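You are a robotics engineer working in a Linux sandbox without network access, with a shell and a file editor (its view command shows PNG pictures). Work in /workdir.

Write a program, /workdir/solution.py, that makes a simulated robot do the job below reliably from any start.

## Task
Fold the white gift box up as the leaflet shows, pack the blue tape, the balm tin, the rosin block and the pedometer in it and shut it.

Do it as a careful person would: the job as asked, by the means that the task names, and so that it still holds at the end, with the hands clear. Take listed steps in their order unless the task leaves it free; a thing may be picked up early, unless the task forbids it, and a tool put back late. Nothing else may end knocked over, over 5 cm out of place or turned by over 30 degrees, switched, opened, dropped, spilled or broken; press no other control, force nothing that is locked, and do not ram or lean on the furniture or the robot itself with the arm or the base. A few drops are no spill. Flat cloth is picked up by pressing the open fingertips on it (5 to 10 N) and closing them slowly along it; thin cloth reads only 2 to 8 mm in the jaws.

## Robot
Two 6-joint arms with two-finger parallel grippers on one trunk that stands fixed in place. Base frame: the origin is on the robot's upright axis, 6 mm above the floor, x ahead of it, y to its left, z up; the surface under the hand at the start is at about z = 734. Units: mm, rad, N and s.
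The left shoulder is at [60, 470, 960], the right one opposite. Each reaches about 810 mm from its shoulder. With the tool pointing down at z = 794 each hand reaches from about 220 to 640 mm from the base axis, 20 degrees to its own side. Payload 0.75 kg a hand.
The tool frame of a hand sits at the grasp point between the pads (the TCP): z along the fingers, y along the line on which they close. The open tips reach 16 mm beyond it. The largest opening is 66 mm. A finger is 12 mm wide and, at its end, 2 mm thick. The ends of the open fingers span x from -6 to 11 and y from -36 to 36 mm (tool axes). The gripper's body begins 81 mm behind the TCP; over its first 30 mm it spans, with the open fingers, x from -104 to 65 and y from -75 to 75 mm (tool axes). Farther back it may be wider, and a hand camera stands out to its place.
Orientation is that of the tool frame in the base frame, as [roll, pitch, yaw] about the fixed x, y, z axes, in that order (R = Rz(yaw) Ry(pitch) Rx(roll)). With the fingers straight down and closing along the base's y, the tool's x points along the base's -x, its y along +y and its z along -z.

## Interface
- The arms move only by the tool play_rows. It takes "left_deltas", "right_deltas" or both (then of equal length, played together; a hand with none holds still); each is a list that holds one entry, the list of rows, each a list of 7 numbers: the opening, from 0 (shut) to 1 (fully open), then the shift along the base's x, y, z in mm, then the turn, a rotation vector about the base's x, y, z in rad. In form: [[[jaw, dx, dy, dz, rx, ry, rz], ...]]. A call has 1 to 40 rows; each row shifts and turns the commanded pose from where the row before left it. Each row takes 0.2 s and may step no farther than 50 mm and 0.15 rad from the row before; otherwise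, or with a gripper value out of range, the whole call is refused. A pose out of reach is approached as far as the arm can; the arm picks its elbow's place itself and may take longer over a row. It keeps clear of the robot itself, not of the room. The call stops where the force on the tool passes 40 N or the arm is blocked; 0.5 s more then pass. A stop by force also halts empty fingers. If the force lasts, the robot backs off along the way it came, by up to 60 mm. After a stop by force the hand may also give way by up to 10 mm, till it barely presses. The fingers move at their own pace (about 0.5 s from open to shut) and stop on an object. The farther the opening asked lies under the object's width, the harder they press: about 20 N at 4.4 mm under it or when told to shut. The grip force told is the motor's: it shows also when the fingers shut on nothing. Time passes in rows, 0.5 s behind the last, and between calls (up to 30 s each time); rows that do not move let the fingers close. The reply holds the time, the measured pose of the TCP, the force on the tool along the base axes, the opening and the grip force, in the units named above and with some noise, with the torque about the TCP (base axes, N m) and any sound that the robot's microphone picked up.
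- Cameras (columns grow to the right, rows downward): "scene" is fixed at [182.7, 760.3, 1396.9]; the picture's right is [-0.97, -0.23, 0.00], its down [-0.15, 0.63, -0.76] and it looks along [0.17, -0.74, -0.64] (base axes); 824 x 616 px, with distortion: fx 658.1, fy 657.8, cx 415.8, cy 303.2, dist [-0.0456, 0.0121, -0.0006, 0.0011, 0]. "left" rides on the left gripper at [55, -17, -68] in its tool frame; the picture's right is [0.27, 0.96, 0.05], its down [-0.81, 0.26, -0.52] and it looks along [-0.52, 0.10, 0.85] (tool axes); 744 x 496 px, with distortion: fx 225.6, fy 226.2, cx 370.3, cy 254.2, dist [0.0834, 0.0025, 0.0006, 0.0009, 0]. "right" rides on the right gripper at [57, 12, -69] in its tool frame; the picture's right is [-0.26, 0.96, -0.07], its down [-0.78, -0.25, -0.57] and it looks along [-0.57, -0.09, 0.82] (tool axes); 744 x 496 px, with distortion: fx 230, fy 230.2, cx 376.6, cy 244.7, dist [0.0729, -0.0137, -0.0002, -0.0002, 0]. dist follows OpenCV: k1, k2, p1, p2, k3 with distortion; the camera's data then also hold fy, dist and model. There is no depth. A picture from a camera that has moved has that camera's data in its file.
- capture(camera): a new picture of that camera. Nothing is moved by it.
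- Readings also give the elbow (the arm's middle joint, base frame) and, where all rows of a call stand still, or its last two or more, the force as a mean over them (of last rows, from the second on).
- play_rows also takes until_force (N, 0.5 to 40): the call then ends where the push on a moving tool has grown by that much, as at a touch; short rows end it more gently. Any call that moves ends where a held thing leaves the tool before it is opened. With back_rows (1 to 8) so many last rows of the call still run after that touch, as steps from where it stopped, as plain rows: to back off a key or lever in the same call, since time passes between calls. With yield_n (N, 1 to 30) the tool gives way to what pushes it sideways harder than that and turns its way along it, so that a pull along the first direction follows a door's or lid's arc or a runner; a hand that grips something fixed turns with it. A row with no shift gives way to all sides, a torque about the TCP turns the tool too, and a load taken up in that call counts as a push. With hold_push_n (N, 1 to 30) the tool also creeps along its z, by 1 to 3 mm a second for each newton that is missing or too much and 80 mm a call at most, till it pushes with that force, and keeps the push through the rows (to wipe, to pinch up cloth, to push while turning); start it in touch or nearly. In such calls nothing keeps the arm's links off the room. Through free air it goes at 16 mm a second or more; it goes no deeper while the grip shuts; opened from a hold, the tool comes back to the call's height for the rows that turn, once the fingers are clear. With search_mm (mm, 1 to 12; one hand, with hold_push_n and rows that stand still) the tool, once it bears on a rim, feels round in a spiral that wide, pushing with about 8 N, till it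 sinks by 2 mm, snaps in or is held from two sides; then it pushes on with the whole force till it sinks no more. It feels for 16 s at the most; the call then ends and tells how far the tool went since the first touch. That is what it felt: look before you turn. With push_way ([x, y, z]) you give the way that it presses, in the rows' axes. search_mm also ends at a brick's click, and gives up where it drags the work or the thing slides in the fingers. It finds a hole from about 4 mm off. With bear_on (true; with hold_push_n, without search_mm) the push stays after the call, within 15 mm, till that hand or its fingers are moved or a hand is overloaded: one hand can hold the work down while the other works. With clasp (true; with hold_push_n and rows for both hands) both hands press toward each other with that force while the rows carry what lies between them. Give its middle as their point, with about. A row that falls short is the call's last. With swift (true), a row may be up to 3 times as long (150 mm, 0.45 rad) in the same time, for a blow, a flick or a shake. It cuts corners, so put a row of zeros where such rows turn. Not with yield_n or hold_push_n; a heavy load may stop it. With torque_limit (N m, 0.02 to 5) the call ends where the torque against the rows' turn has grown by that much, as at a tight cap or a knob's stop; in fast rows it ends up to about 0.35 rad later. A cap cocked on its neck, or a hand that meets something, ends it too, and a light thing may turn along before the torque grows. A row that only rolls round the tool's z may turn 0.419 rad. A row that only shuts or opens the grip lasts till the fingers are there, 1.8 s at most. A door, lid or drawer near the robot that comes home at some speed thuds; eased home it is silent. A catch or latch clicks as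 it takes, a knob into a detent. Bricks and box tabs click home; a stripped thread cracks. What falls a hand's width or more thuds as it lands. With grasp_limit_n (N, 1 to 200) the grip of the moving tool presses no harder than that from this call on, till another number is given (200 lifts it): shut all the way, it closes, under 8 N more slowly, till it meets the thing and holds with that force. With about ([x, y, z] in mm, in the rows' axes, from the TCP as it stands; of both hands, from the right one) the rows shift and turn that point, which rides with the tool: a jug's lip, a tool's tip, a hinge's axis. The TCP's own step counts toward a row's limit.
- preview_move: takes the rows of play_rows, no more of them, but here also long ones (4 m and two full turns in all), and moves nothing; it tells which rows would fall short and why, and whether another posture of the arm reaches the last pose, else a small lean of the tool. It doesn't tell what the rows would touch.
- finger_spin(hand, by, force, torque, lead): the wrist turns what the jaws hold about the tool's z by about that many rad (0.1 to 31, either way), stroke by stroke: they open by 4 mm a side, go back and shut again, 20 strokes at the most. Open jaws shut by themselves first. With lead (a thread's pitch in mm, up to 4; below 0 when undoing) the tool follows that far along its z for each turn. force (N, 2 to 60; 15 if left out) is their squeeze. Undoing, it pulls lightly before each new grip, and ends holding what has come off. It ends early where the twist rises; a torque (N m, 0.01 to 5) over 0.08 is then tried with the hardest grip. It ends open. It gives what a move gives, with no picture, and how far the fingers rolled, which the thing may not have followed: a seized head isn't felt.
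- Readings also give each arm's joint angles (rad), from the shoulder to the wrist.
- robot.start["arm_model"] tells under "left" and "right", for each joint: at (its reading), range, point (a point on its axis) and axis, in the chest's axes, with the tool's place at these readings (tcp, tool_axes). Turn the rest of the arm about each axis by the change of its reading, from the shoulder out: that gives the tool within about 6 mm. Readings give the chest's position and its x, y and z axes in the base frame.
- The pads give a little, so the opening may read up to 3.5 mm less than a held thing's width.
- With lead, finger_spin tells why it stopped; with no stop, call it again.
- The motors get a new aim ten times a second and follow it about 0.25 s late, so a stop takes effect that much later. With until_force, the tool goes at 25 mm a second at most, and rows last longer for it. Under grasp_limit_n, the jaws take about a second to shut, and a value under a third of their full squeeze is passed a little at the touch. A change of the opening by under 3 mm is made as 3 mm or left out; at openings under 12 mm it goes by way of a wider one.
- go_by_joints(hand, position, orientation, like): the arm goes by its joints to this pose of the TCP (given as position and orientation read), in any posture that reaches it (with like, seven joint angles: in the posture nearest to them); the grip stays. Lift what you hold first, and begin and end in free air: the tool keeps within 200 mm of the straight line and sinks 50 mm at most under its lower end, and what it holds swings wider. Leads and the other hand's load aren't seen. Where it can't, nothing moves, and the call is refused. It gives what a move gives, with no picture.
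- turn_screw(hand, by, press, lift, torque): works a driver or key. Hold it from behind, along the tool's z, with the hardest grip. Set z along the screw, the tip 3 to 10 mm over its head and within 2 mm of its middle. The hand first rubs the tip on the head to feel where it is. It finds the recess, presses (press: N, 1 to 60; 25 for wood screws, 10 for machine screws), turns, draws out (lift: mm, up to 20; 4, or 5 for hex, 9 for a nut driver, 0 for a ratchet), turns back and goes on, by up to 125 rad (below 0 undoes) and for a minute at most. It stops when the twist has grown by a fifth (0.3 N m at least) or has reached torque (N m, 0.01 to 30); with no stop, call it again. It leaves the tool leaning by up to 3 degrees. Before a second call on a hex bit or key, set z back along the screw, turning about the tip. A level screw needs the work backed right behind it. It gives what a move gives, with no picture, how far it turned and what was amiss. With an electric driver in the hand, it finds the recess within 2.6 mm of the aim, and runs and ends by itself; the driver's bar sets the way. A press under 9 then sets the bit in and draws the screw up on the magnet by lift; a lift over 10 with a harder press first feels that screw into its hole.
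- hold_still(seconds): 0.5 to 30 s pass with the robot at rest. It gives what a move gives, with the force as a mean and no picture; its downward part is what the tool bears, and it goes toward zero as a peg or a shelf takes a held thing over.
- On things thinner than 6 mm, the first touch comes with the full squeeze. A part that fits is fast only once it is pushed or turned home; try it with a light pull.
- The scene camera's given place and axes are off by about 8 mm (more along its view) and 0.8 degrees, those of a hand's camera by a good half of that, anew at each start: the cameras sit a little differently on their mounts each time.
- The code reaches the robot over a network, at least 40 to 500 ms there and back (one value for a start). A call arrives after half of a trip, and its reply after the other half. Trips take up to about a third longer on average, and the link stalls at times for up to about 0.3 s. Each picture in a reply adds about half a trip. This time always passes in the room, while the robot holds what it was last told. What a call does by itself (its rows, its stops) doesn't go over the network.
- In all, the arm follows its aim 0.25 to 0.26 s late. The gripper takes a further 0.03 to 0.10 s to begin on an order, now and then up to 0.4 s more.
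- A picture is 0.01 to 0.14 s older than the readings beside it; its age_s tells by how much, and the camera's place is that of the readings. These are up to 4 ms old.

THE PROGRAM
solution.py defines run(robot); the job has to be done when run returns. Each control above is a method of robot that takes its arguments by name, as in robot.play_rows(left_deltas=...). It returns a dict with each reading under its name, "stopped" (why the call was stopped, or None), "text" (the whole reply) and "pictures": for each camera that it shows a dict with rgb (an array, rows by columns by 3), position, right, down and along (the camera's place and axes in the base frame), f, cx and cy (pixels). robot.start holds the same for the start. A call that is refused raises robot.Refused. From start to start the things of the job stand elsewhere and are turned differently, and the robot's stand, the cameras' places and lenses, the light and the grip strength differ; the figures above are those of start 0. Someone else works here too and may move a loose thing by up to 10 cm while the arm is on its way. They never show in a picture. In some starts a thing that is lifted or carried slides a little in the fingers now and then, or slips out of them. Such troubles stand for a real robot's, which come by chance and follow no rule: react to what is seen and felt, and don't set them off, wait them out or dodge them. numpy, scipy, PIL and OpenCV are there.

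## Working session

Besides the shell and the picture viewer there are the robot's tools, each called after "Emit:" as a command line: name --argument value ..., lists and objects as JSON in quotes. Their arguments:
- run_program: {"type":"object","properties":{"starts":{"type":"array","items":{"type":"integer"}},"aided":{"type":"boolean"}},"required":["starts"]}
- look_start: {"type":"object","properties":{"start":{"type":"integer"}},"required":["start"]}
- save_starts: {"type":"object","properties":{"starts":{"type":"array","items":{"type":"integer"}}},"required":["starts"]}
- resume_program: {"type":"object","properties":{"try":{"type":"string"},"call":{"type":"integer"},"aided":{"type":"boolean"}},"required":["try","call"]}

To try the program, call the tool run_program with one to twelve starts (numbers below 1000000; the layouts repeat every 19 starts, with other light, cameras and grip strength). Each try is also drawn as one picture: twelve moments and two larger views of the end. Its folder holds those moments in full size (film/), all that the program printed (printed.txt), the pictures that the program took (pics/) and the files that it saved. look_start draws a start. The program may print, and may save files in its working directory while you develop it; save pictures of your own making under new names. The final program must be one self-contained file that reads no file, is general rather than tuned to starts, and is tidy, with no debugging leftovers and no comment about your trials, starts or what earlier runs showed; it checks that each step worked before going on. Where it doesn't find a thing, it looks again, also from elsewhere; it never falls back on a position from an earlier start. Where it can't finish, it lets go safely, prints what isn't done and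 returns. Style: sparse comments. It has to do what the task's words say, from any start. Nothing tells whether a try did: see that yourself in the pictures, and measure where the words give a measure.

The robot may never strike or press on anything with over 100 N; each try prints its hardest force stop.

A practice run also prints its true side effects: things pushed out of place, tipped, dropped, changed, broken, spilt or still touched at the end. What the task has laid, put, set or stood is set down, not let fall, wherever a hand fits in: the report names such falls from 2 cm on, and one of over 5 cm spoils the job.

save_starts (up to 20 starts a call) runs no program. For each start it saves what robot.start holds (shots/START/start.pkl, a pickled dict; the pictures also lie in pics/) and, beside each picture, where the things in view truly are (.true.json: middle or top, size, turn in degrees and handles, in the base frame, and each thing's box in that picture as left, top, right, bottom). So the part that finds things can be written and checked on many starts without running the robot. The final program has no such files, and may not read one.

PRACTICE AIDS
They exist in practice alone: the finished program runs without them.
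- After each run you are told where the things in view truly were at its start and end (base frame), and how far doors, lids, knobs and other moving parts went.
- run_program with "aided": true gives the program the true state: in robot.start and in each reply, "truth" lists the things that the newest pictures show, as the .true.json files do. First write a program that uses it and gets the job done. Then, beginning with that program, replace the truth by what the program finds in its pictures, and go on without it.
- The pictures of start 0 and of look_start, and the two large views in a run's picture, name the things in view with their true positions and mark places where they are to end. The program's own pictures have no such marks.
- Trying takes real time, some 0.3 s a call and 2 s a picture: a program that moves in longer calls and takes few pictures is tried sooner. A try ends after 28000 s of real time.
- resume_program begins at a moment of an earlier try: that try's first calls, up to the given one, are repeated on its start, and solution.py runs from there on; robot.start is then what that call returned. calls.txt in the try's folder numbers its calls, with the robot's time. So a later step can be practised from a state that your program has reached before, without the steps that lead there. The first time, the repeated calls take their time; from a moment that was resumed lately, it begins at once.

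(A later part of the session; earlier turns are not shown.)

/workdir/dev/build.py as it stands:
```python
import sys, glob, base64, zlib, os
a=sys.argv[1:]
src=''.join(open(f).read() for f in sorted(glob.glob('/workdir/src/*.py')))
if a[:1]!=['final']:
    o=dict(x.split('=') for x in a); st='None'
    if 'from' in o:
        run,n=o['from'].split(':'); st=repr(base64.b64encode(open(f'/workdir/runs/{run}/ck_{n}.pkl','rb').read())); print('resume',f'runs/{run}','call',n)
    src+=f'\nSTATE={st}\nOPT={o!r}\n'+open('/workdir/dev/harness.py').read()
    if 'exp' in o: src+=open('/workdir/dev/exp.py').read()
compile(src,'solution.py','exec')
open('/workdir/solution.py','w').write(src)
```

Emit:
resume_program --try "runs/085_start94" --call 562 --aided true

```text
start 94: the program ran to its end; ended at 2116 s after 156 calls; force stops 0; side effects: none; picture: runs/086_start94/film.png
truly, at the start (base frame, mm): white gift box middle [476.0, 126.0, 750.0], turned -3.0 degrees; blue tape middle [496.0, -283.0, 763.0], turned -49.0 degrees; white gift box inside top [476.0, 128.0, 752.0], turned -3.0 degrees; balm tin middle [439.0, -265.0, 763.0], turned -167.0 degrees; rosin block middle [499.0, -139.0, 763.0], turned -109.0 degrees; pedometer middle [578.0, -207.0, 762.0], turned -117.0 degrees; white gift box left front ear middle [364.0, 20.0, 750.0], turned to -0.0 degrees (shut 90.0, open 0.0); white gift box left side middle [370.0, 132.0, 750.0], turned to 0.0 degrees (shut 90.0, open 0.0); gift goods tray middle [509.0, -223.0, 754.0], turned -27.0 degrees; white gift box front wall middle [470.0, 16.0, 750.0], turned to -0.0 degrees (shut 90.0, open 0.0); white gift box wall top middle [468.0, -12.0, 750.0], turned to -0.0 degrees (shut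 90.0, open 0.0); white gift box inner wall middle [467.0, -39.0, 750.0], turned to 0.0 degrees (shut 90.0, open 0.0); white gift box left back ear middle [376.0, 242.0, 750.0], turned to 0.0 degrees (shut 90.0, open 0.0); white gift box back wall middle [482.0, 237.0, 750.0], turned to -0.0 degrees (shut 90.0, open 0.0); white gift box right front ear middle [575.0, 8.0, 750.0], turned to -0.0 degrees (shut 90.0, open 0.0); white gift box right side middle [581.0, 121.0, 750.0], turned to 0.0 degrees (shut 90.0, open 0.0)
truly, at the end (base frame, mm): white gift box inside top [413.0, 16.0, 752.0], turned 18.0 degrees; white gift box back wall middle [386.0, 98.0, 775.0], turned to 87.5 degrees (shut 90.0, open 0.0); white gift box right back ear middle [439.0, 111.0, 775.0], turned to 89.6 degrees (shut 90.0, open 0.0); gift goods tray middle [509.0, -223.0, 754.0], turned -27.0 degrees; white gift box wall top middle [439.0, -65.0, 799.0], turned to 79.4 degrees (shut 90.0, open 0.0); white gift box front wall middle [440.0, -68.0, 775.0], turned to 89.5 degrees (shut 90.0, open 0.0); white gift box inner wall middle [438.0, -61.0, 776.0], turned to 99.6 degrees (shut 90.0, open 0.0); white gift box lid flap middle [436.0, -57.0, 772.0], turned to 84.9 degrees (shut 90.0, open 0.0); white gift box lid middle [411.0, 21.0, 795.0], turned to 94.8 degrees (shut 90.0, open 0.0); white gift box left side middle [336.0, -11.0, 775.0], turned to 90.0 degrees (shut 90.0, open 0.0); white gift box left lid wing middle [338.0, -5.0, 776.0], turned to 88.6 degrees (shut 90.0, open 0.0); white gift box right front ear middle [489.0, -48.0, 775.0], turned to 89.6 degrees (shut 90.0, open 0.0); white gift box right lid wing middle [485.0, 43.0, 776.0], turned to 88.6 degrees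 (shut 90.0, open 0.0); white gift box right side middle [491.0, 40.0, 775.0], turned to 89.6 degrees (shut 90.0, open 0.0)
truly, parts that move: white gift box left front ear turns from 90 (shut) to 0 (open) degrees: -0 at the start, -27.9 to 146.5 on the way, 89.6 at the end; white gift box left side turns from 90 (shut) to 0 (open) degrees: 0 at the start, 0 to 146.7 on the way, 90 at the end; white gift box front wall turns from 90 (shut) to 0 (open) degrees: -0 at the start, -0 to 90.5 on the way, 89.5 at the end; white gift box wall top turns from 90 (shut) to 0 (open) degrees: -0 at the start, -0.1 to 97.5 on the way, 79.4 at the end; white gift box inner wall turns from 90 (shut) to 0 (open) degrees: 0 at the start, 0 to 109 on the way, 99.6 at the end; white gift box left back ear turns from 90 (shut) to 0 (open) degrees: 0 at the start, -27.9 to 147.3 on the way, 89.4 at the end; white gift box back wall turns from 90 (shut) to 0 (open) degrees: -0 at the start, -2.1 to 90.5 on the way, 87.5 at the end; white gift box right front ear turns from 90 (shut) to 0 (open) degrees: -0 at the start, -20.8 to 148.4 on the way, 89.6 at the end
trans trans trans trans !#644 the pedometer is not in the fingers! trans closi DONE
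```

```bash
cd /workdir && grep -v "see (" runs/086_start94/log.txt | grep -v False | cut -c1-110 | head -110
```

```text
#562 ######## pack
#564     rosin block 1 494,-140,71 h0 499,-139,763,-109,0
#564     balm tin 1 434,-267,-0 h0 439,-265,763,-167,0
#564     blue tape 1 491,-286,-0 h0 496,-283,763,-49,0
#564     pedometer 1 572,-208,62 h0 578,-207,762,-117,0
#571     balm tin 1 433,-267,0 h0 439,-265,763,-167,0
#571     blue tape 1 491,-285,0 h0 496,-283,763,-49,0
#571     pedometer 1 571,-208,62 h0 578,-207,762,-117,0
#573     rosin block 1 493,-140,70 h0 499,-139,763,-109,0
#573     balm tin 1 433,-266,0 h0 439,-265,763,-167,0
#573     blue tape 1 491,-283,0 h0 496,-283,763,-49,0
#573     pedometer 1 572,-208,64 h0 578,-207,762,-117,0
#573 ===== transfers cost 0.68 | r j1 0.16 room 52 [270,-35,0]
#575     rosin block 2 495,-139,71 h0 499,-139,763,-109,0
#576         r(21,-167,35.9)e(-1,-0,-0)w61F(0,-1,0)15
#577         r(34,-178,14.8)e(0,-1,-0)w61F(-1,-0,1)16
#578         r(35,-177,14.9)e(1,-1,-0)w44F(-1,0,1)14
#579         r(34,-178,63.0)e(0,-2,-1)w44F(-0,2,0)9
#580         r(35,35,80.5)e(-0,-0,1)w44F(2,-0,-0)22
#581         r(35,34,23.5)e(-0,-1,-0)w44F(1,0,-0)21
#582         r(35,35,15.1)e(0,0,1)w44F(2,1,-1)17
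#583         r(36,36,15.5)e(1,1,1)w55F(-2,-1,1)26
#584         r(34,35,83.5)e(-1,0,-1)w55F(2,-1,1)9
#587     rosin block 1 429,61,-71 h0 432,62,762,-70,0
#587     pedometer 1 573,-208,65 h0 578,-207,762,-117,0
#594     balm tin 1 434,-267,-0 h0 439,-265,763,-167,0
#594     blue tape 1 491,-286,0 h0 496,-283,763,-49,0
#594     pedometer 1 572,-208,62 h0 578,-207,762,-117,0
#594 ===== transfers cost 0.53 | r j1 0.22 room 82 [0,-15,0]
#596     balm tin 2 434,-266,0 h0 439,-265,763,-167,0
#597         r(-72,-275,37.1)e(-1,1,-1)w66F(1,-1,1)12
#598         r(-70,-275,39.3)e(1,0,1)w66F(0,-1,-1)8
#599         r(-65,-277,11.4)e(-0,1,-2)w66F(-0,-0,2)12
#600         r(-64,-278,11.4)e(1,-0,-2)w47F(-2,2,3)12
#601         r(-64,-277,49.0)e(-0,0,0)w47F(1,-3,0)10
#602         r(-35,35,76.7)e(-0,-0,-1)w47F(-2,-1,2)24
#603         r(-35,35,22.2)e(0,0,0)w47F(-0,0,-0)5
#604         r(-35,36,12.0)e(-0,1,0)w47F(0,0,-0)5
#605         r(-36,35,11.7)e(-1,-0,-1)w58F(1,1,-0)7
#606         r(-36,37,79.8)e(-1,2,-3)w58F(-2,-1,2)8
#609     balm tin 1 362,39,0 h0 367,40,762,-149,0
#609     pedometer 1 573,-208,65 h0 578,-207,762,-117,0
#616     blue tape 1 491,-285,-0 h0 496,-283,763,-49,0
#616     pedometer 1 571,-207,63 h0 578,-207,762,-117,0
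#616 ===== transfers cost 0.03 | r j1 0.17 room 78 [20,-15,0]
#618     blue tape 2 491,-284,0 h0 496,-283,763,-49,0
#619         r(-25,-312,33.1)e(-2,1,-2)w61F(-2,-0,2)13
#620         r(-23,-312,34.1)e(-1,1,-1)w61F(1,-0,-0)13
#621         r(-15,-313,8.0)e(1,-0,-1)w61F(0,-0,2)13
#622         r(-13,-312,8.6)e(3,0,-1)w43F(-2,-1,3)8
#623         r(-15,-313,45.8)e(0,-0,0)w43F(-1,-2,0)9
#624         r(35,-32,74.8)e(0,1,0)w43F(-0,-0,0)24
#625         r(35,-32,19.7)e(0,1,1)w43F(1,0,-1)6
#626         r(35,-32,8.8)e(0,1,0)w43F(0,0,-0)5
#627         r(33,-33,9.2)e(-2,0,-0)w54F(2,0,-1)12
#628         r(34,-31,77.4)e(-1,2,-2)w54F(0,-1,1)8
#631     blue tape 1 450,-4,-0 h0 454,-4,762,-50,0
#631     pedometer 1 573,-208,64 h0 578,-207,762,-117,0
#638     pedometer 1 572,-208,62 h0 578,-207,762,-117,0
#638 ===== transfers cost 0.03 | r j1 0.24 room 64 [90,15,180]
#640     pedometer 2 572,-208,62 h0 578,-207,762,-117,0
#641         r(82,-258,36.8)e(1,1,2)w56F(2,-1,-2)19
#642         r(82,-260,34.5)e(0,-1,-0)w56F(0,-0,-0)5
#643         r(87,-264,11.2)e(1,0,2)w56F(-1,0,-0)16
#644         r(87,-264,11.2)e(1,0,2)w0F(-1,0,-0)17
#644 >> !#644 the pedometer is not in the fingers!
#644 trial > pack > transfer
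#645         r(87,-264,10.3)e(-0,-0,-1)w0F(-1,0,1)24
#646         r(87,-264,71.9)e(0,-0,-2)w0F(1,-0,1)8
#658     pedometer 1 496,-228,64 h0 502,-226,762,-116,0
#665     pedometer 1 496,-228,64 h0 502,-226,762,-116,0
#665 ===== transfers cost 0.00 | r j1 0.24 room 96 [90,0,0]
#667     pedometer 2 496,-227,64 h0 502,-226,762,-116,0
#668         r(9,-257,34.9)e(1,1,-1)w56F(-1,-0,1)6
#669         r(7,-258,34.5)e(-1,1,-1)w56F(0,-1,1)20
#670         r(8,-258,36.4)e(-0,0,1)w56F(1,-1,-1)7
#671         r(8,-259,9.6)e(-1,-1,0)w56F(-0,-1,0)6
#672         r(8,-259,9.1)e(-1,-1,-0)w39F(-1,-1,1)12
#673         r(8,-260,44.6)e(-1,-1,-1)w39F(0,-0,1)8
#674         r(-34,-34,75.7)e(1,-1,1)w39F(-1,1,-0)23
#675         r(-35,-33,19.6)e(0,-0,1)w39F(1,2,-2)4
#676         r(-35,-33,8.7)e(0,-0,0)w39F(0,1,-1)3
#677         r(-36,-34,8.3)e(-1,-1,-1)w50F(0,1,0)16
#678         r(-35,-33,78.9)e(0,0,-0)w50F(-1,-0,1)7
#681     pedometer 1 385,-28,-72 h0 389,-27,761,108,0
#681 ######## return_tray
#683 tray 505,-230,-28 509,-223,754,-27
#683 ######## shut
#688 ===== closings cost 0.45 | l j2 0.12 room 25 [0,15] | r j1 0.34 room 58 [0,0,48] | apart 109
#690   glance (406,15,18) Ls=90 Rs=89 Lf=90 Rf=90 Lb=85 Rb=90 F=90 T=79 I=100 B=26 lid=10 Lw=90 Rw=89 flap=70 
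#691         r(-0,-99,40.5)e(-0,0,-2)w0F(0,-1,1)15
#692         r(-1,-99,40.5)e(-1,-0,-2)w0F(-0,-1,1)20
#693         r(1,-99,41.4)e(1,-0,-1)w0F(-0,0,1)9
#694         r(0,-90,41.8)e(0,-1,-0)w0F(-1,-1,0)14
#695         r(-0,-90,41.8)e(-0,-1,-0)w0F(-1,-1,0)14
#696         r(-0,-90,41.8)e(-0,-1,-0)w0F(-1,-1,0)13
#697         l(1,147,162.1)e(3,80,106)w0F(-47,-266,-219)13 r(0,-90,41.8)e(0,-1,-0)w0F(-1,-1,0)14
#698         l(-3,69,54.2)e(-1,2,-1)w48F(-1,-8,-5)15 r(0,-91,41.8)e(0,-1,-0)w0F(-1,-0,0)14
#699         l(-3,69,53.8)e(-1,2,-2)w47F(-1,-2,-3)15 r(0,-91,41.8)e(0,-1,-0)w0F(-1,-0,0)14
#700         l(-2,69,53.8)e(-1,2,-2)w47F(-1,-2,-4)15 r(-0,-86,118.0)e(-0,0,1)w0F(-1,-1,-0)16
#701         l(-1,70,54.3)e(1,3,-1)w47F(-2,-4,-5)13 r(3,-65,93.0)e(3,-0,2)w0F(0,5,-2)17
#702         l(-1,67,51.1)e(1,1,0)w50F(-2,-5,-5)14 r(2,-66,80.0)e(2,1,1)w0F(-0,3,-0)5
#703         l(-1,66,48.4)e(1,1,1)w51F(-2,-5,-6)17 r(0,-68,67.5)e(0,2,1)w0F(-1,1,-0)5
#704         l(-1,65,44.6)e(1,1,1)w51F(-1,-4,-6)20 r(0,-70,54.7)e(0,1,1)w0F(-0,3,-0)6
#705         l(-1,65,44.2)e(1,0,1)w51F(-1,-3,-5)16 r(-0,-98,72.9)e(-0,2,1)w0F(-2,-3,1)18
#706         l(-1,67,32.1)e(1,3,-3)w56F(-1,-2,-12)15 r(-0,-98,72.9)e(-0,2,1)w0F(-2,-3,1)19
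#708         l(-1,67,32.1)e(1,3,-3)w56F(-1,-1,-12)16 r(0,-100,113.2)e(0,0,1)w0F(-1,0,0)8
#710         l(-1,65,115.0)e(1,1,0)w54F(-1,-2,-1)8
#718 >> DONE
```

```bash
cd /workdir && python3 dev/build.py from=085_start81:711
```

```text
resume runs/085_start81 call 711
```

Emit:
resume_program --try "runs/085_start81" --call 711 --aided true

```text
start 81: the program ran to its end; ended at 2525 s after 182 calls; force stops 0; side effects: none; picture: runs/087_start81/film.png
truly, at the start (base frame, mm): white gift box middle [344.0, 336.0, 733.0], turned -4.0 degrees; blue tape middle [385.0, -99.0, 746.0], turned 88.0 degrees; white gift box inside top [345.0, 337.0, 735.0], turned -4.0 degrees; balm tin middle [461.0, -76.0, 746.0], turned -35.0 degrees; rosin block middle [415.0, 11.0, 746.0], turned -3.0 degrees; pedometer middle [341.0, -38.0, 745.0], turned -78.0 degrees; white gift box right side middle [450.0, 329.0, 733.0], turned to 0.0 degrees (shut 90.0, open 0.0); white gift box right front ear middle [443.0, 217.0, 733.0], turned to -0.0 degrees (shut 90.0, open 0.0); white gift box front wall middle [338.0, 225.0, 733.0], turned to -0.0 degrees (shut 90.0, open 0.0); white gift box right back ear middle [457.0, 439.0, 733.0], turned to 0.0 degrees (shut 90.0, open 0.0); gift goods tray middle [405.0, -39.0, 737.0], turned 40.0 degrees; white gift box wall top middle [336.0, 198.0, 733.0], turned to -0.0 degrees (shut 90.0, open 0.0); white gift box back wall middle [351.0, 446.0, 733.0], turned to -0.0 degrees (shut 90.0, open 0.0); white gift box inner wall middle [334.0, 171.0, 733.0], turned to 0.0 degrees (shut 90.0, open 0.0); white gift box left side middle [239.0, 342.0, 733.0], turned to 0.0 degrees (shut 90.0, open 0.0); white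 gift box left front ear middle [232.0, 230.0, 733.0], turned to -0.0 degrees (shut 90.0, open 0.0)
truly, at the end (base frame, mm): white gift box inside top [379.0, 202.0, 735.0], turned 19.0 degrees; white gift box lid middle [377.0, 207.0, 778.0], turned to 94.8 degrees (shut 90.0, open 0.0); white gift box back wall middle [351.0, 283.0, 758.0], turned to 87.5 degrees (shut 90.0, open 0.0); white gift box right back ear middle [403.0, 297.0, 758.0], turned to 89.4 degrees (shut 90.0, open 0.0); white gift box left lid wing middle [306.0, 179.0, 759.0], turned to 90.1 degrees (shut 90.0, open 0.0); white gift box left side middle [303.0, 173.0, 758.0], turned to 89.7 degrees (shut 90.0, open 0.0); white gift box right lid wing middle [451.0, 231.0, 759.0], turned to 87.8 degrees (shut 90.0, open 0.0); white gift box right side middle [457.0, 228.0, 758.0], turned to 89.7 degrees (shut 90.0, open 0.0); white gift box wall top middle [408.0, 122.0, 782.0], turned to 79.1 degrees (shut 90.0, open 0.0); white gift box inner wall middle [406.0, 125.0, 759.0], turned to 99.9 degrees (shut 90.0, open 0.0); white gift box lid flap middle [405.0, 129.0, 755.0], turned to 84.9 degrees (shut 90.0, open 0.0); white gift box front wall middle [409.0, 118.0, 758.0], turned to 89.5 degrees (shut 90.0, open 0.0); white gift box right front ear middle [457.0, 139.0, 758.0], turned to 89.6 degrees (shut 90.0, open 0.0); gift goods tray middle [404.0, -41.0, 737.0], turned 42.0 degrees; gift box leaflet middle [706.0, 345.0, 865.0], turned -102.0 degrees
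truly, parts that move: white gift box right side turns from 90 (shut) to 0 (open) degrees: 0 at the start, 0 to 146.5 on the way, 89.7 at the end; white gift box right front ear turns from 90 (shut) to 0 (open) degrees: -0 at the start, -27.9 to 146.3 on the way, 89.6 at the end; white gift box front wall turns from 90 (shut) to 0 (open) degrees: -0 at the start, -0 to 90.5 on the way, 89.5 at the end; white gift box right back ear turns from 90 (shut) to 0 (open) degrees: 0 at the start, -27.9 to 151.2 on the way, 89.4 at the end; white gift box wall top turns from 90 (shut) to 0 (open) degrees: -0 at the start, -0.1 to 97.3 on the way, 79.1 at the end; white gift box back wall turns from 90 (shut) to 0 (open) degrees: -0 at the start, -2 to 90.5 on the way, 87.5 at the end; white gift box inner wall turns from 90 (shut) to 0 (open) degrees: 0 at the start, 0 to 111.6 on the way, 99.9 at the end; white gift box left side turns from 90 (shut) to 0 (open) degrees: 0 at the start, 0 to 152.9 on the way, 89.7 at the end
trans trans trans trans [377,202,20 c0.4] pinch pinch pinch closi DONE
```

```bash
cd /workdir && cat src/20_view.py src/30_box.py src/40_survey.py src/44_track.py
```

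```text
# ---------------------------------------------------------------- pictures

def camera_pose(picture):
    axes = np.column_stack([picture["right"], picture["down"], picture["along"]])
    return pose(Rotation.from_matrix(axes).as_matrix(), picture["position"])


class View:
    """One picture, with the joints of the arm that took it."""

    def __init__(self, picture, arm=None):
        self.rgb = cv2.GaussianBlur(np.asarray(picture["rgb"], np.float32), (0, 0), 0.7)
        self.red = self.rgb[..., 0]
        self.focal = vec(picture["f"], picture.get("fy", picture["f"]))
        self.centre = vec(picture["cx"], picture["cy"])
        self.dist = np.asarray(picture.get("dist", np.zeros(5)), float)
        self.arm, self.q = arm, arm and arm.q

    def calibrate(self, camera, white, table):
        """Set the camera's pose, take out its colour cast, and mark what is table and what is white."""
        self.camera, self.eye = camera, camera[:3, 3]
        self.colour = self.rgb * (white.mean() / white).astype(np.float32)
        self.light = self.colour.max(-1)
        self.tint, green = tint(self.colour), tint(table / white * 200)
        smooth = cv2.GaussianBlur(self.tint, (0, 0), 1)
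        self.green = (smooth @ green / (green @ green)).astype(np.float32)
        plain = (abs(smooth @ unit(green[::-1] * (1, -1))) < 0.16) & (self.light > 50)
        self.table = plain & (self.green > 0.6) & (self.green < 2.6)
        self.white = plain & (abs(self.green) < 0.45)

    def pixels(self, P):
        return self.project(apply(inv(self.camera), P))

    def at(self, image, P):
        """The image's values where the points show, and 0 for those out of view."""
        uv = np.round(self.pixels(P)).astype(int)
        inside = np.clip(uv, 0, np.subtract(image.shape[1::-1], 1))
        return (image[inside[..., 1], inside[..., 0]].T * (uv == inside).all(-1).T).T

    def project(self, P):
        k1, k2, p1, p2, k3 = self.dist
        flat = P[..., :2] / np.maximum(P[..., 2:], 1e-3)
        x, y = np.moveaxis(flat, -1, 0)
        r2 = x * x + y * y
        k = 1 + r2 * (k1 + r2 * (k2 + r2 * k3))
        bent = np.stack([x * k + 2 * p1 * x * y + p2 * (r2 + 2 * x * x),
                         y * k + p1 * (r2 + 2 * y * y) + 2 * p2 * x * y], -1)
        return np.where(r2[..., None] < 4, bent, np.clip(flat, -20, 20) * 2) * self.focal + self.centre

    def rays(self, uv):
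        bent = (np.asarray(uv, float).reshape(-1, 1, 2) - self.centre) / self.focal
        flat = cv2.undistortPointsIter(bent, np.eye(3), self.dist, None, None, (cv2.TERM_CRITERIA_COUNT, 20, 0))
        return unit(np.insert(flat[:, 0], 2, 1, 1)) @ self.camera[:3, :3].T


def tint(rgb):
    return np.log((rgb[..., 1:] + 2) / (rgb[..., :1] + 2))


def sample(image, uv):
    return ndimage.map_coordinates(image, [uv[..., 1], uv[..., 0]], order=1, cval=np.nan)


def edge_normals(view, P, along, outward):
    uv = view.project(P)
    n = unit(view.project(P + 0.1 * along) - uv)[:, ::-1] * [-1, 1]
    return uv, n * np.sign((n * (view.project(P + 0.1 * outward) - uv)).sum(1))[:, None]


def peaks(rows, k):
    """The peak of each row over the offsets k, favouring the middle: whether there is one, where, and its height."""
    j = (rows * np.exp(-0.5 * (k / k[-1]) ** 2)).argmax(1)
    a, b, c = (rows[np.arange(len(j)), np.clip(j + i, 0, len(k) - 1)] for i in (-1, 0, 1))
    return (j > 0) & (j < len(k) - 1), k[j] + np.clip(0.25 * (c - a) / np.maximum(2 * b - a - c, 1e-3), -0.75, 0.75), b


def seek_edges(image, uv, n, reach, darkest=0):
    """The steepest fall in brightness along each normal: found, and where."""
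    k = np.arange(-reach - 1, reach + 1.01, 0.5)
    v = sample(image, uv[:, None] + n[:, None] * k[:, None])
    lit = cv2.erode((v > darkest).astype(np.uint8), np.ones((1, 15), np.uint8))[:, 2:-2]
    found, at, fall = peaks(np.nan_to_num(v[:, :-4] - v[:, 4:]) * lit, k[2:-2])
    return found & (fall > 16), uv + n * at[:, None]


def edge_points(segments, spacing):
    """Points, and directions there, spread along line segments."""
    points, along = [], []
    for a, b in segments:
        n = int(norm(b - a) / spacing)
        for t in (np.arange(n) + 0.5) / max(n, 1):
            points.append(a + (b - a) * t)
            along.append(unit(b - a))
    return np.array(points), np.array(along)


def solve(miss, x, spread, soft, rounds=3):
    """Robust least squares with a prior of the given spread around zero. Gives x, misses and Jacobian."""
    for _ in range(rounds):
        r = miss(x)
        J = np.column_stack([miss(x + step) - r for step in np.diag(spread * 1e-3)]) * 1e3
        w = 1 / (soft ** 2 + r ** 2)
        x = x - spread * np.linalg.solve(J.T * w @ J + np.eye(len(x)), J.T @ (w * r) + x / spread)
    return x, miss(x), J / spread


def fit_edges(view, image, T, edges, reaches, spread, darkest=0):
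    """Refine T, a rigid shape's pose in the camera. Also gives the fit's weights and the points that agree."""
    P, along, outward = edges
    x = np.zeros(6)
    for reach in reaches:
        M = twist(x) @ T
        uv, n = edge_normals(view, apply(M, P), along @ M[:3, :3].T, outward @ M[:3, :3].T)
        ok, seen = seek_edges(image, uv, n, reach, darkest)

        def miss(x):
            return ((view.project(apply(twist(x) @ T, P[ok])) - seen[ok]) * n[ok]).sum(1)

        x, r, J = solve(miss, x, spread, max(reach / 5, 0.6))
    ok[ok] = close = abs(r) < 0.9
    return twist(x) @ T, J[close].T @ J[close], ok


# ---------------------------------------------------------------- the box

# Box frame: origin in the middle of the floor panel, y toward the lid. Outlines are given for x > 0.
CARD = 3.0
HALF_OUTLINE = [
    (0, -187.3), (27.2, -187.3), (29.2, -190.4), (60.4, -190.4), (62.4, -187.3), (75.9, -187.3), (78.8, -141.5),
    (78.8, -134.5), (84.6, -134.5), (84.6, -143.2), (117.8, -143.2), (127.8, -122.7), (127.8, -83), (129.6, -83),
    (129.6, 83), (127.8, 83), (127.8, 118.8), (117.6, 138.9), (84.7, 138.9), (84.7, 135), (77.7, 135),
    (77.7, 140.9), (86.3, 143.1), (97.6, 151.7), (108.2, 167.8), (117.1, 184.7), (117.1, 275.8), (78, 291.2),
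    (77.8, 298), (72.3, 298), (60.6, 337.7), (0, 337.7)]
HALF_SLOT = [(26.6, -82), (26.6, -77.8), (63, -77.8), (63, -82), (26.6, -82)]

# Panel: its parent, a point on its crease, the way it lies from there, and its outline.
PANELS = {"floor": (None, (0, 0), (0, 1), [(81.5, -86.6), (81.5, 86.6)]),
          "front": ("floor", (0, -86.6), (0, -1), [(83, -134.6), (83, -86.6)]),
          "top": ("front", (0, -134.6), (0, -1), [(78.8, -141.5), (78.8, -134.6)]),
          "inner": ("top", (0, -141.5), (0, -1), [(75.9, -187.3), (78.8, -141.5)]),
          "back": ("floor", (0, 86.6), (0, 1), [(81.5, 86.6), (81.5, 134.4)]),
          "lid": ("back", (0, 134.4), (0, 1), [(77.6, 134.4), (77.6, 297.5)]),
          "flap": ("lid", (0, 297.5), (0, 1), [(72.3, 297.5), (60.6, 337.7)])}
for *_, half in PANELS.values():
    half += [(-x, y) for x, y in half[::-1]]
for hand, s in zip(HANDS, (-1, 1)):
    for name, parent, (x, y), (u, v), outline in (
            ("side", "floor", (81.5, 0), (1, 0), [(81.5, -83), (129.6, -83), (129.6, 83), (81.5, 83)]),
            ("front ear", hand + " side", (106, -83.1), (0, -1), [(84.6, -83)] + HALF_OUTLINE[9:13]),
            ("back ear", hand + " side", (106, 83.2), (0, 1), HALF_OUTLINE[15:19] + [(84.7, 83)]),
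            ("wing", "lid", (77.6, 230), (1, 0), HALF_OUTLINE[21:28])):
        PANELS[f"{hand} {name}"] = parent, (s * x, y), (s * u, v), [(s * x, y) for x, y in outline[::s]]


def grid(outline):
    outline = np.array(outline, float)
    rim = np.vstack([np.linspace(a, b, int(norm(b - a) / 14) + 2) for a, b in zip(outline, np.roll(outline, 1, 0))])
    rings = np.linspace(0, 1, int(np.ptp(outline, axis=0).min() / 30) + 2)[1:]
    return np.insert(np.vstack([rim.mean(0) + (rim - rim.mean(0)) * k for k in rings]), 2, 0, 1)


GRIDS = {name: grid(panel[3]) for name, panel in PANELS.items()}


def crease(name):
    """Frame on a panel's crease in the flat blank: x points away from the panel, z up."""
    _, point, way, _ = PANELS[name]
    return level(*point, 0, np.arctan2(-way[1], -way[0]))


class Box:
    """Where the box is and how far each crease is folded, in degrees."""

    def __init__(self, place, angles=None):
        self.place = place
        self.angles = dict(angles or dict.fromkeys(PANELS, 0.0))

    def frame(self, name):
        """Takes a panel's points from the flat blank to where they are now."""
        parent, point, way, _ = PANELS[name]
        if parent is None:
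            return self.place
        return self.frame(parent) @ turn(vec(*point, 0), (way[1], -way[0], 0), self.angles[name])

    def folded(self, **angles):
        return Box(self.place, {**self.angles, **angles})

    def crease(self, name):
        return self.frame(PANELS[name][0]) @ crease(name)

    def balls(self, names=PANELS):
        P = np.vstack([apply(self.frame(name), GRIDS[name]) for name in names])
        return np.c_[P, np.full(len(P), 3.0)]


def blank_edges():
    lines = [np.insert(np.array(line, float), 2, CARD / 2, 1) for line in (HALF_OUTLINE, HALF_SLOT)]
    lines += [line[::-1] * [-1, 1, 1] for line in lines]
    P, along = edge_points([(a, b) for line in lines for a, b in zip(line, line[1:]) if norm(b - a) > 9], 2.5)
    return P, along, np.cross(along, Z)


BLANK = blank_edges()


def search_blank(view, camera, z, yaws, near=None):
    """The place on the plane at height z where the picture's edges best match the flat blank."""
    cell, half = 4.0, 90
    xs, ys = np.meshgrid(np.arange(0, 900, cell), np.arange(-700, 900, cell), indexing="ij")
    top = sample(view.red, view.project(apply(inv(camera), np.stack([xs, ys, xs * 0 + z], -1))))
    top = np.log(np.where(top > 40, top, np.nan))
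    slope = np.nan_to_num(np.stack(np.gradient(top), -1))
    slope = cv2.GaussianBlur((slope / np.hypot(norm(slope), 0.12)[..., None]).astype(np.float32), (0, 0), 2)
    slope = cv2.copyMakeBorder(slope, half, half, half, half, cv2.BORDER_CONSTANT)
    allowed = True if near is None else np.hypot(xs - near[0], ys - near[1]) < 130
    best = []
    for yaw in yaws:
        R = rot(Z * yaw)
        shape = np.zeros((2 * half + 1, 2 * half + 1, 2), np.float32)
        i, j = np.round(BLANK[0] @ R.T / cell).astype(int).T[:2] + half
        np.add.at(shape, (i, j), -(BLANK[2] @ R.T)[:, :2])
        score = cv2.matchTemplate(slope, shape, cv2.TM_CCORR) * allowed
        k = score.argmax()
        best.append((score.flat[k], xs.flat[k], ys.flat[k], z, yaw))
    return level(*max(best)[1:])


def fit_blank(view, T, reaches=(20, 14, 9, 6, 4, 3, 2)):
    """The flat blank's pose in the camera and the weights of that fit, or None where it does not match."""
    T, weights, ok = fit_edges(view, view.red, T, BLANK, reaches, vec(0.05, 0.05, 0.05, 20, 20, 20), darkest=35)
    if ok.sum() < 200:
        return None
    uv = view.project(apply(T, BLANK[0]))
    lit = sample(cv2.erode(view.red, np.ones((7, 7))), uv) > 45
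    return (T, weights) if (ok & lit).sum() > 0.6 * lit.sum() else None


# ---------------------------------------------------------------- calibration

class Survey:
    """Calibrates joints and cameras against pictures of the flat blank and touches on it."""

    ARM_SPREAD = np.r_[[0.03] * 3, [0.06] * 3, [0.007] * 3, 4, 4, 6]
    SCENE_SPREAD = np.r_[[0.015] * 3, 10, 10, 20]
    PLAY = np.diag(vec(0.002, 0.002, 0.002, 0.5, 0.5, 0.4) ** 2)

    def __init__(self, rig):
        self.arms = rig.arms
        self.scene_given = camera_pose(rig.robot.start["pictures"]["scene"])
        self.scene = self.scene_given
        self.z, self.colours = 742.0, {}
        self.forget()

    def forget(self):
        self.places, self.sightings, self.touches = [], [], {}

    @property
    def sound(self):
        """Whether the touches and all sightings but one agree."""
        seen, felt = np.split(self.misses, [6 * len(self.sightings)])
        return (norm(seen.reshape(-1, 6)) > 6).sum() < 2 and abs(felt).max() < 4

    @property
    def box(self):
        x, y, yaw = self.places[-1]
        return level(x, y, self.z, yaw)

    def camera(self, arm, q=None):
        if arm is None:
            return self.scene
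        return arm.fk((arm.q if q is None else q) + arm.offset) @ arm.bracket @ twist(arm.mount)

    def new_place(self, T):
        self.places.append(vec(T[0, 3], T[1, 3], heading(T)))

    def add(self, view, T, weights):
        cov = np.linalg.inv(weights / 4 + np.eye(6) * 1e-6) + self.PLAY
        self.sightings.append((view.arm, view.q, len(self.places) - 1, inv(T), np.linalg.cholesky(np.linalg.inv(cov)).T))
        self.adjust()
        view.camera = inv(T)
        card, table = (view.at(view.rgb, BLANK[0] + BLANK[2] * out) for out in (-8, 12))
        lit = (card[:, 0] > 1.15 * table[:, 0]) & (table[:, 1] > 70)
        self.colours[view.arm] = self.colours.get(view.arm, []) + list(zip(card[lit][::9], table[lit][::9]))

    def calibrated(self, view):
        pairs = np.array(self.colours[view.arm])
        view.calibrate(self.camera(view.arm, view.q), *np.median(pairs / pairs[..., 1:2], axis=0))
        return view

    def adjust(self):
        places, z = np.array(self.places), self.z

        def miss(x):
            for arm, part in zip(self.arms, x[:24].reshape(2, 12)):
                arm.offset, arm.mount = part[:6], part[6:]
            self.scene = self.scene_given @ twist(x[24:30])
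            self.z = z + x[30]
            self.places = list(places + x[31:].reshape(-1, 3))
            boxes = [level(p[0], p[1], self.z, p[2]) for p in self.places]
            seen = [W @ untwist(inv(self.camera(arm, q)) @ boxes[i] @ T) for arm, q, i, T, W in self.sightings]
            tips = [arm.fk(q + arm.offset) for arm, q in self.touches.items()]
            felt = [(apply(T, lowest_corner(T))[2] - self.z - CARD / 2) / 0.3 for T in tips]
            return np.concatenate(seen + [felt])

        x = np.concatenate([np.r_[a.offset, a.mount] for a in self.arms]
                           + [untwist(inv(self.scene_given) @ self.scene), np.zeros(1 + places.size)])
        spread = np.r_[self.ARM_SPREAD, self.ARM_SPREAD, self.SCENE_SPREAD, 20, [50, 50, 0.2] * len(places)]
        for soft in (12, 4, 1.5):
            x, self.misses, _ = solve(miss, x, spread * 1.5, soft, 2)



# ---------------------------------------------------------------- tracking the box

def panel_edges():
    """Points around every panel, the ways along and out of it there, its number, and which lie on cut edges."""
    outlines = [np.insert(np.array(panel[3], float), 2, 0, 1) for panel in PANELS.values()]
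    parts = [edge_points(zip(outline, np.roll(outline, -1, 0)), 4) for outline in outlines]
    P, along = map(np.vstack, zip(*parts))
    number = np.repeat(np.arange(len(parts)), [len(points) for points, _ in parts])
    return P, along, np.cross(along, Z), number, cKDTree(BLANK[0]).query(P)[0] < 2.5


*EDGES, PANEL_OF, CUT = panel_edges()
# The score needed to believe an unexpected angle. Wings and flap are often seen against the cluttered room.
PROOF = {name: 400 if parent == "lid" else 80 for name, (parent, *_) in PANELS.items()}
Match = namedtuple("Match", "camera cut found points normals pixels expected")


def edge_frames(box):
    return np.array([box.frame(name) for name in PANELS])[PANEL_OF]


def render(view, frames):
    """The box's mask, its outline's points on the panels, and which cut edges face the camera."""
    P, _, outward = EDGES
    rays = unit(P + np.einsum("nji,nj->ni", frames[:, :3, :3], frames[:, :3, 3] - view.eye))
    facing = -(rays * outward).sum(1)
    outline = P + np.outer(np.sign(facing * rays[:, 2]), Z * CARD / 2)
    uv, mask = np.int32(view.pixels(apply(frames, outline)) * 8), np.zeros(view.light.shape, np.uint8)
    for number in range(len(PANELS)):
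        cv2.fillPoly(mask, [uv[PANEL_OF == number]], 1, shift=3)
    return mask, outline, CUT & (facing > 0.3)


class Tracker:
    """Fits the folding box to pictures, by its outline against the table and by the brown of its cut edges."""

    def __init__(self, views, table, prior, names=()):
        self.views, self.prior, self.names = views, prior, names
        for view in views:
            warmth = cv2.GaussianBlur((view.colour[..., 0] - view.colour[..., 2]) / (view.light + 40), (0, 0), 0.8)
            view.brown = cv2.morphologyEx(warmth, cv2.MORPH_TOPHAT, np.ones((9, 9))) * (view.light > 50) * 30
            view.lines = cv2.GaussianBlur(np.clip(view.brown - 0.5, 0, 1), (0, 0), 1)
            view.card = (view.white & table.shows_in(view)).astype(np.float32) - view.table

    def score(self, box):
        frames = edge_frames(box)
        total = -sum(min(abs(box.angles[name] - self.prior.angles[name]) / 27, 1) * PROOF[name] for name in PANELS)
        for view in self.views:
            mask, _, brown = render(view, frames)
            uv = view.pixels(apply(frames[brown], EDGES[0][brown]))
            uv = uv[np.unique(np.round(uv / 2) @ (1, 1j), return_index=True)[1]]
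            total += cv2.mean(view.card, mask)[0] * cv2.countNonZero(mask) + 15 * np.nansum(sample(view.lines, uv))
        return total

    def climb(self, box, steps):
        moves = np.vstack([np.zeros(3), np.eye(3), -np.eye(3)])
        for step in steps:
            box = max((Box(box.place @ level(x, y, 0, yaw / 200), box.angles) for x, y, yaw in step * moves), key=self.score)
        return box

    def sweep(self, box):
        """Try creases that follow each other together, then each named crease alone at all its angles."""
        trials = [[{first: a, **dict.fromkeys(rest, b)} for a, b in product(range(0, 91, 10), repeat=2)]
                  for first, *rest in (("back", "lid"), ("front", "top", "inner")) if first in self.names]
        trials += [[{"top": t, name: t} if name == "inner" else {name: t}
                    for t in range({"ear": -60, "flap": -30}.get(name.split()[-1], 0), 112, 3)]
                   for name in self.names if name != "top"]
        for changes in trials:
            box = max((box.folded(**change) for change in [{}, *changes]), key=self.score)
        return box

    def search(self, share):
        """The box as it stands, if that share of its outline agrees with the pictures."""
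        for steps in ((8, 8, 4, 4, 4, 2, 2, 2), np.repeat((32, 16, 8, 4, 2), 5)):
            box = max(self.sweep(self.climb(self.prior, steps)), self.climb(self.sweep(self.prior), steps), key=self.score)
            box, outline, _, expected = self.refine(self.sweep(self.climb(box, steps)), (6, 4, 3))
            if outline >= max(150, share * (expected - 20)):
                return box

    def follow(self):
        box, outline, cuts, expected = self.refine(self.prior, (16, 10, 6, 4, 3))
        return box if outline + cuts / 3 >= 0.5 * (expected - 20) else None

    def matches(self, camera, frames, reach):
        view = self.views[camera]
        mask, outline, brown = render(view, frames)
        M, k = inv(view.camera) @ frames, np.arange(-reach - 1, reach + 1.01, 0.5)
        for cut, P in enumerate((outline, EDGES[0])):
            uv, n = edge_normals(view, apply(M, P), *(apply(M, P + way) - apply(M, P) for way in EDGES[1:]))
            line = uv[:, None] + n[:, None] * k[:, None]
            if cut:
                shows, strength = brown, sample(view.brown, line)[:, 2:-2]
            else:
                green, beyond = sample(view.green, line), sample(view.card, line[:, 2:-2] + 2.5 * n[:, None])
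                strength = (green[:, 4:] - green[:, :-4]) * (green[:, :-4] < 0.6) * (beyond < -0.5) * 5
                shows = (sample(mask, uv + 2.5 * n) == 0) & (sample(view.light, line).min(1) > 45) & (abs(beyond[:, -1]) > 0.5)
            found, at, best = peaks(np.nan_to_num(strength), k[2:-2])
            found &= shows & (best > 1)
            yield Match(camera, cut, found, P[found], n[found], (uv + n * at[:, None])[found], shows.sum())

    def refine(self, box, reaches):
        """Fit place and angles. Also counts the outline and cut points that agree, and the outline points in view."""
        def posed(x):
            return Box(box.place @ level(*x[:2], 0, x[2]), {name: box.angles[name] + d for name, d in zip(PANELS, x[3:])})

        def misses(x):
            frames, flaws = edge_frames(posed(x)), x[3 + len(PANELS):].reshape(-1, 7)
            for match in matches:
                view, flaw = self.views[match.camera], flaws[match.camera]
                uv = view.project(apply(twist(flaw) @ inv(view.camera) @ frames[match.found], match.points))
                yield ((uv - match.pixels) * match.normals).sum(1) + flaw[6] * (not match.cut)

        spread = np.r_[1, 1, 0.004, [2 if name in self.names else 0.5 for name in PANELS],
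                       np.tile([0.0012] * 3 + [0.3] * 3 + [0.1], len(self.views))]
        x = np.zeros(len(spread))
        for reach in reaches:
            matches = [m for camera in range(len(self.views)) for m in self.matches(camera, edge_frames(posed(x)), reach)]
            x, *_ = solve(lambda x: np.concatenate(list(misses(x))), x, spread, max(reach / 5, 0.8), 2)
        agree = [(abs(r) < 1.5).sum() for r in misses(x)]
        return posed(x), sum(agree[::2]), sum(agree[1::2]), sum(match.expected for match in matches[::2])
```

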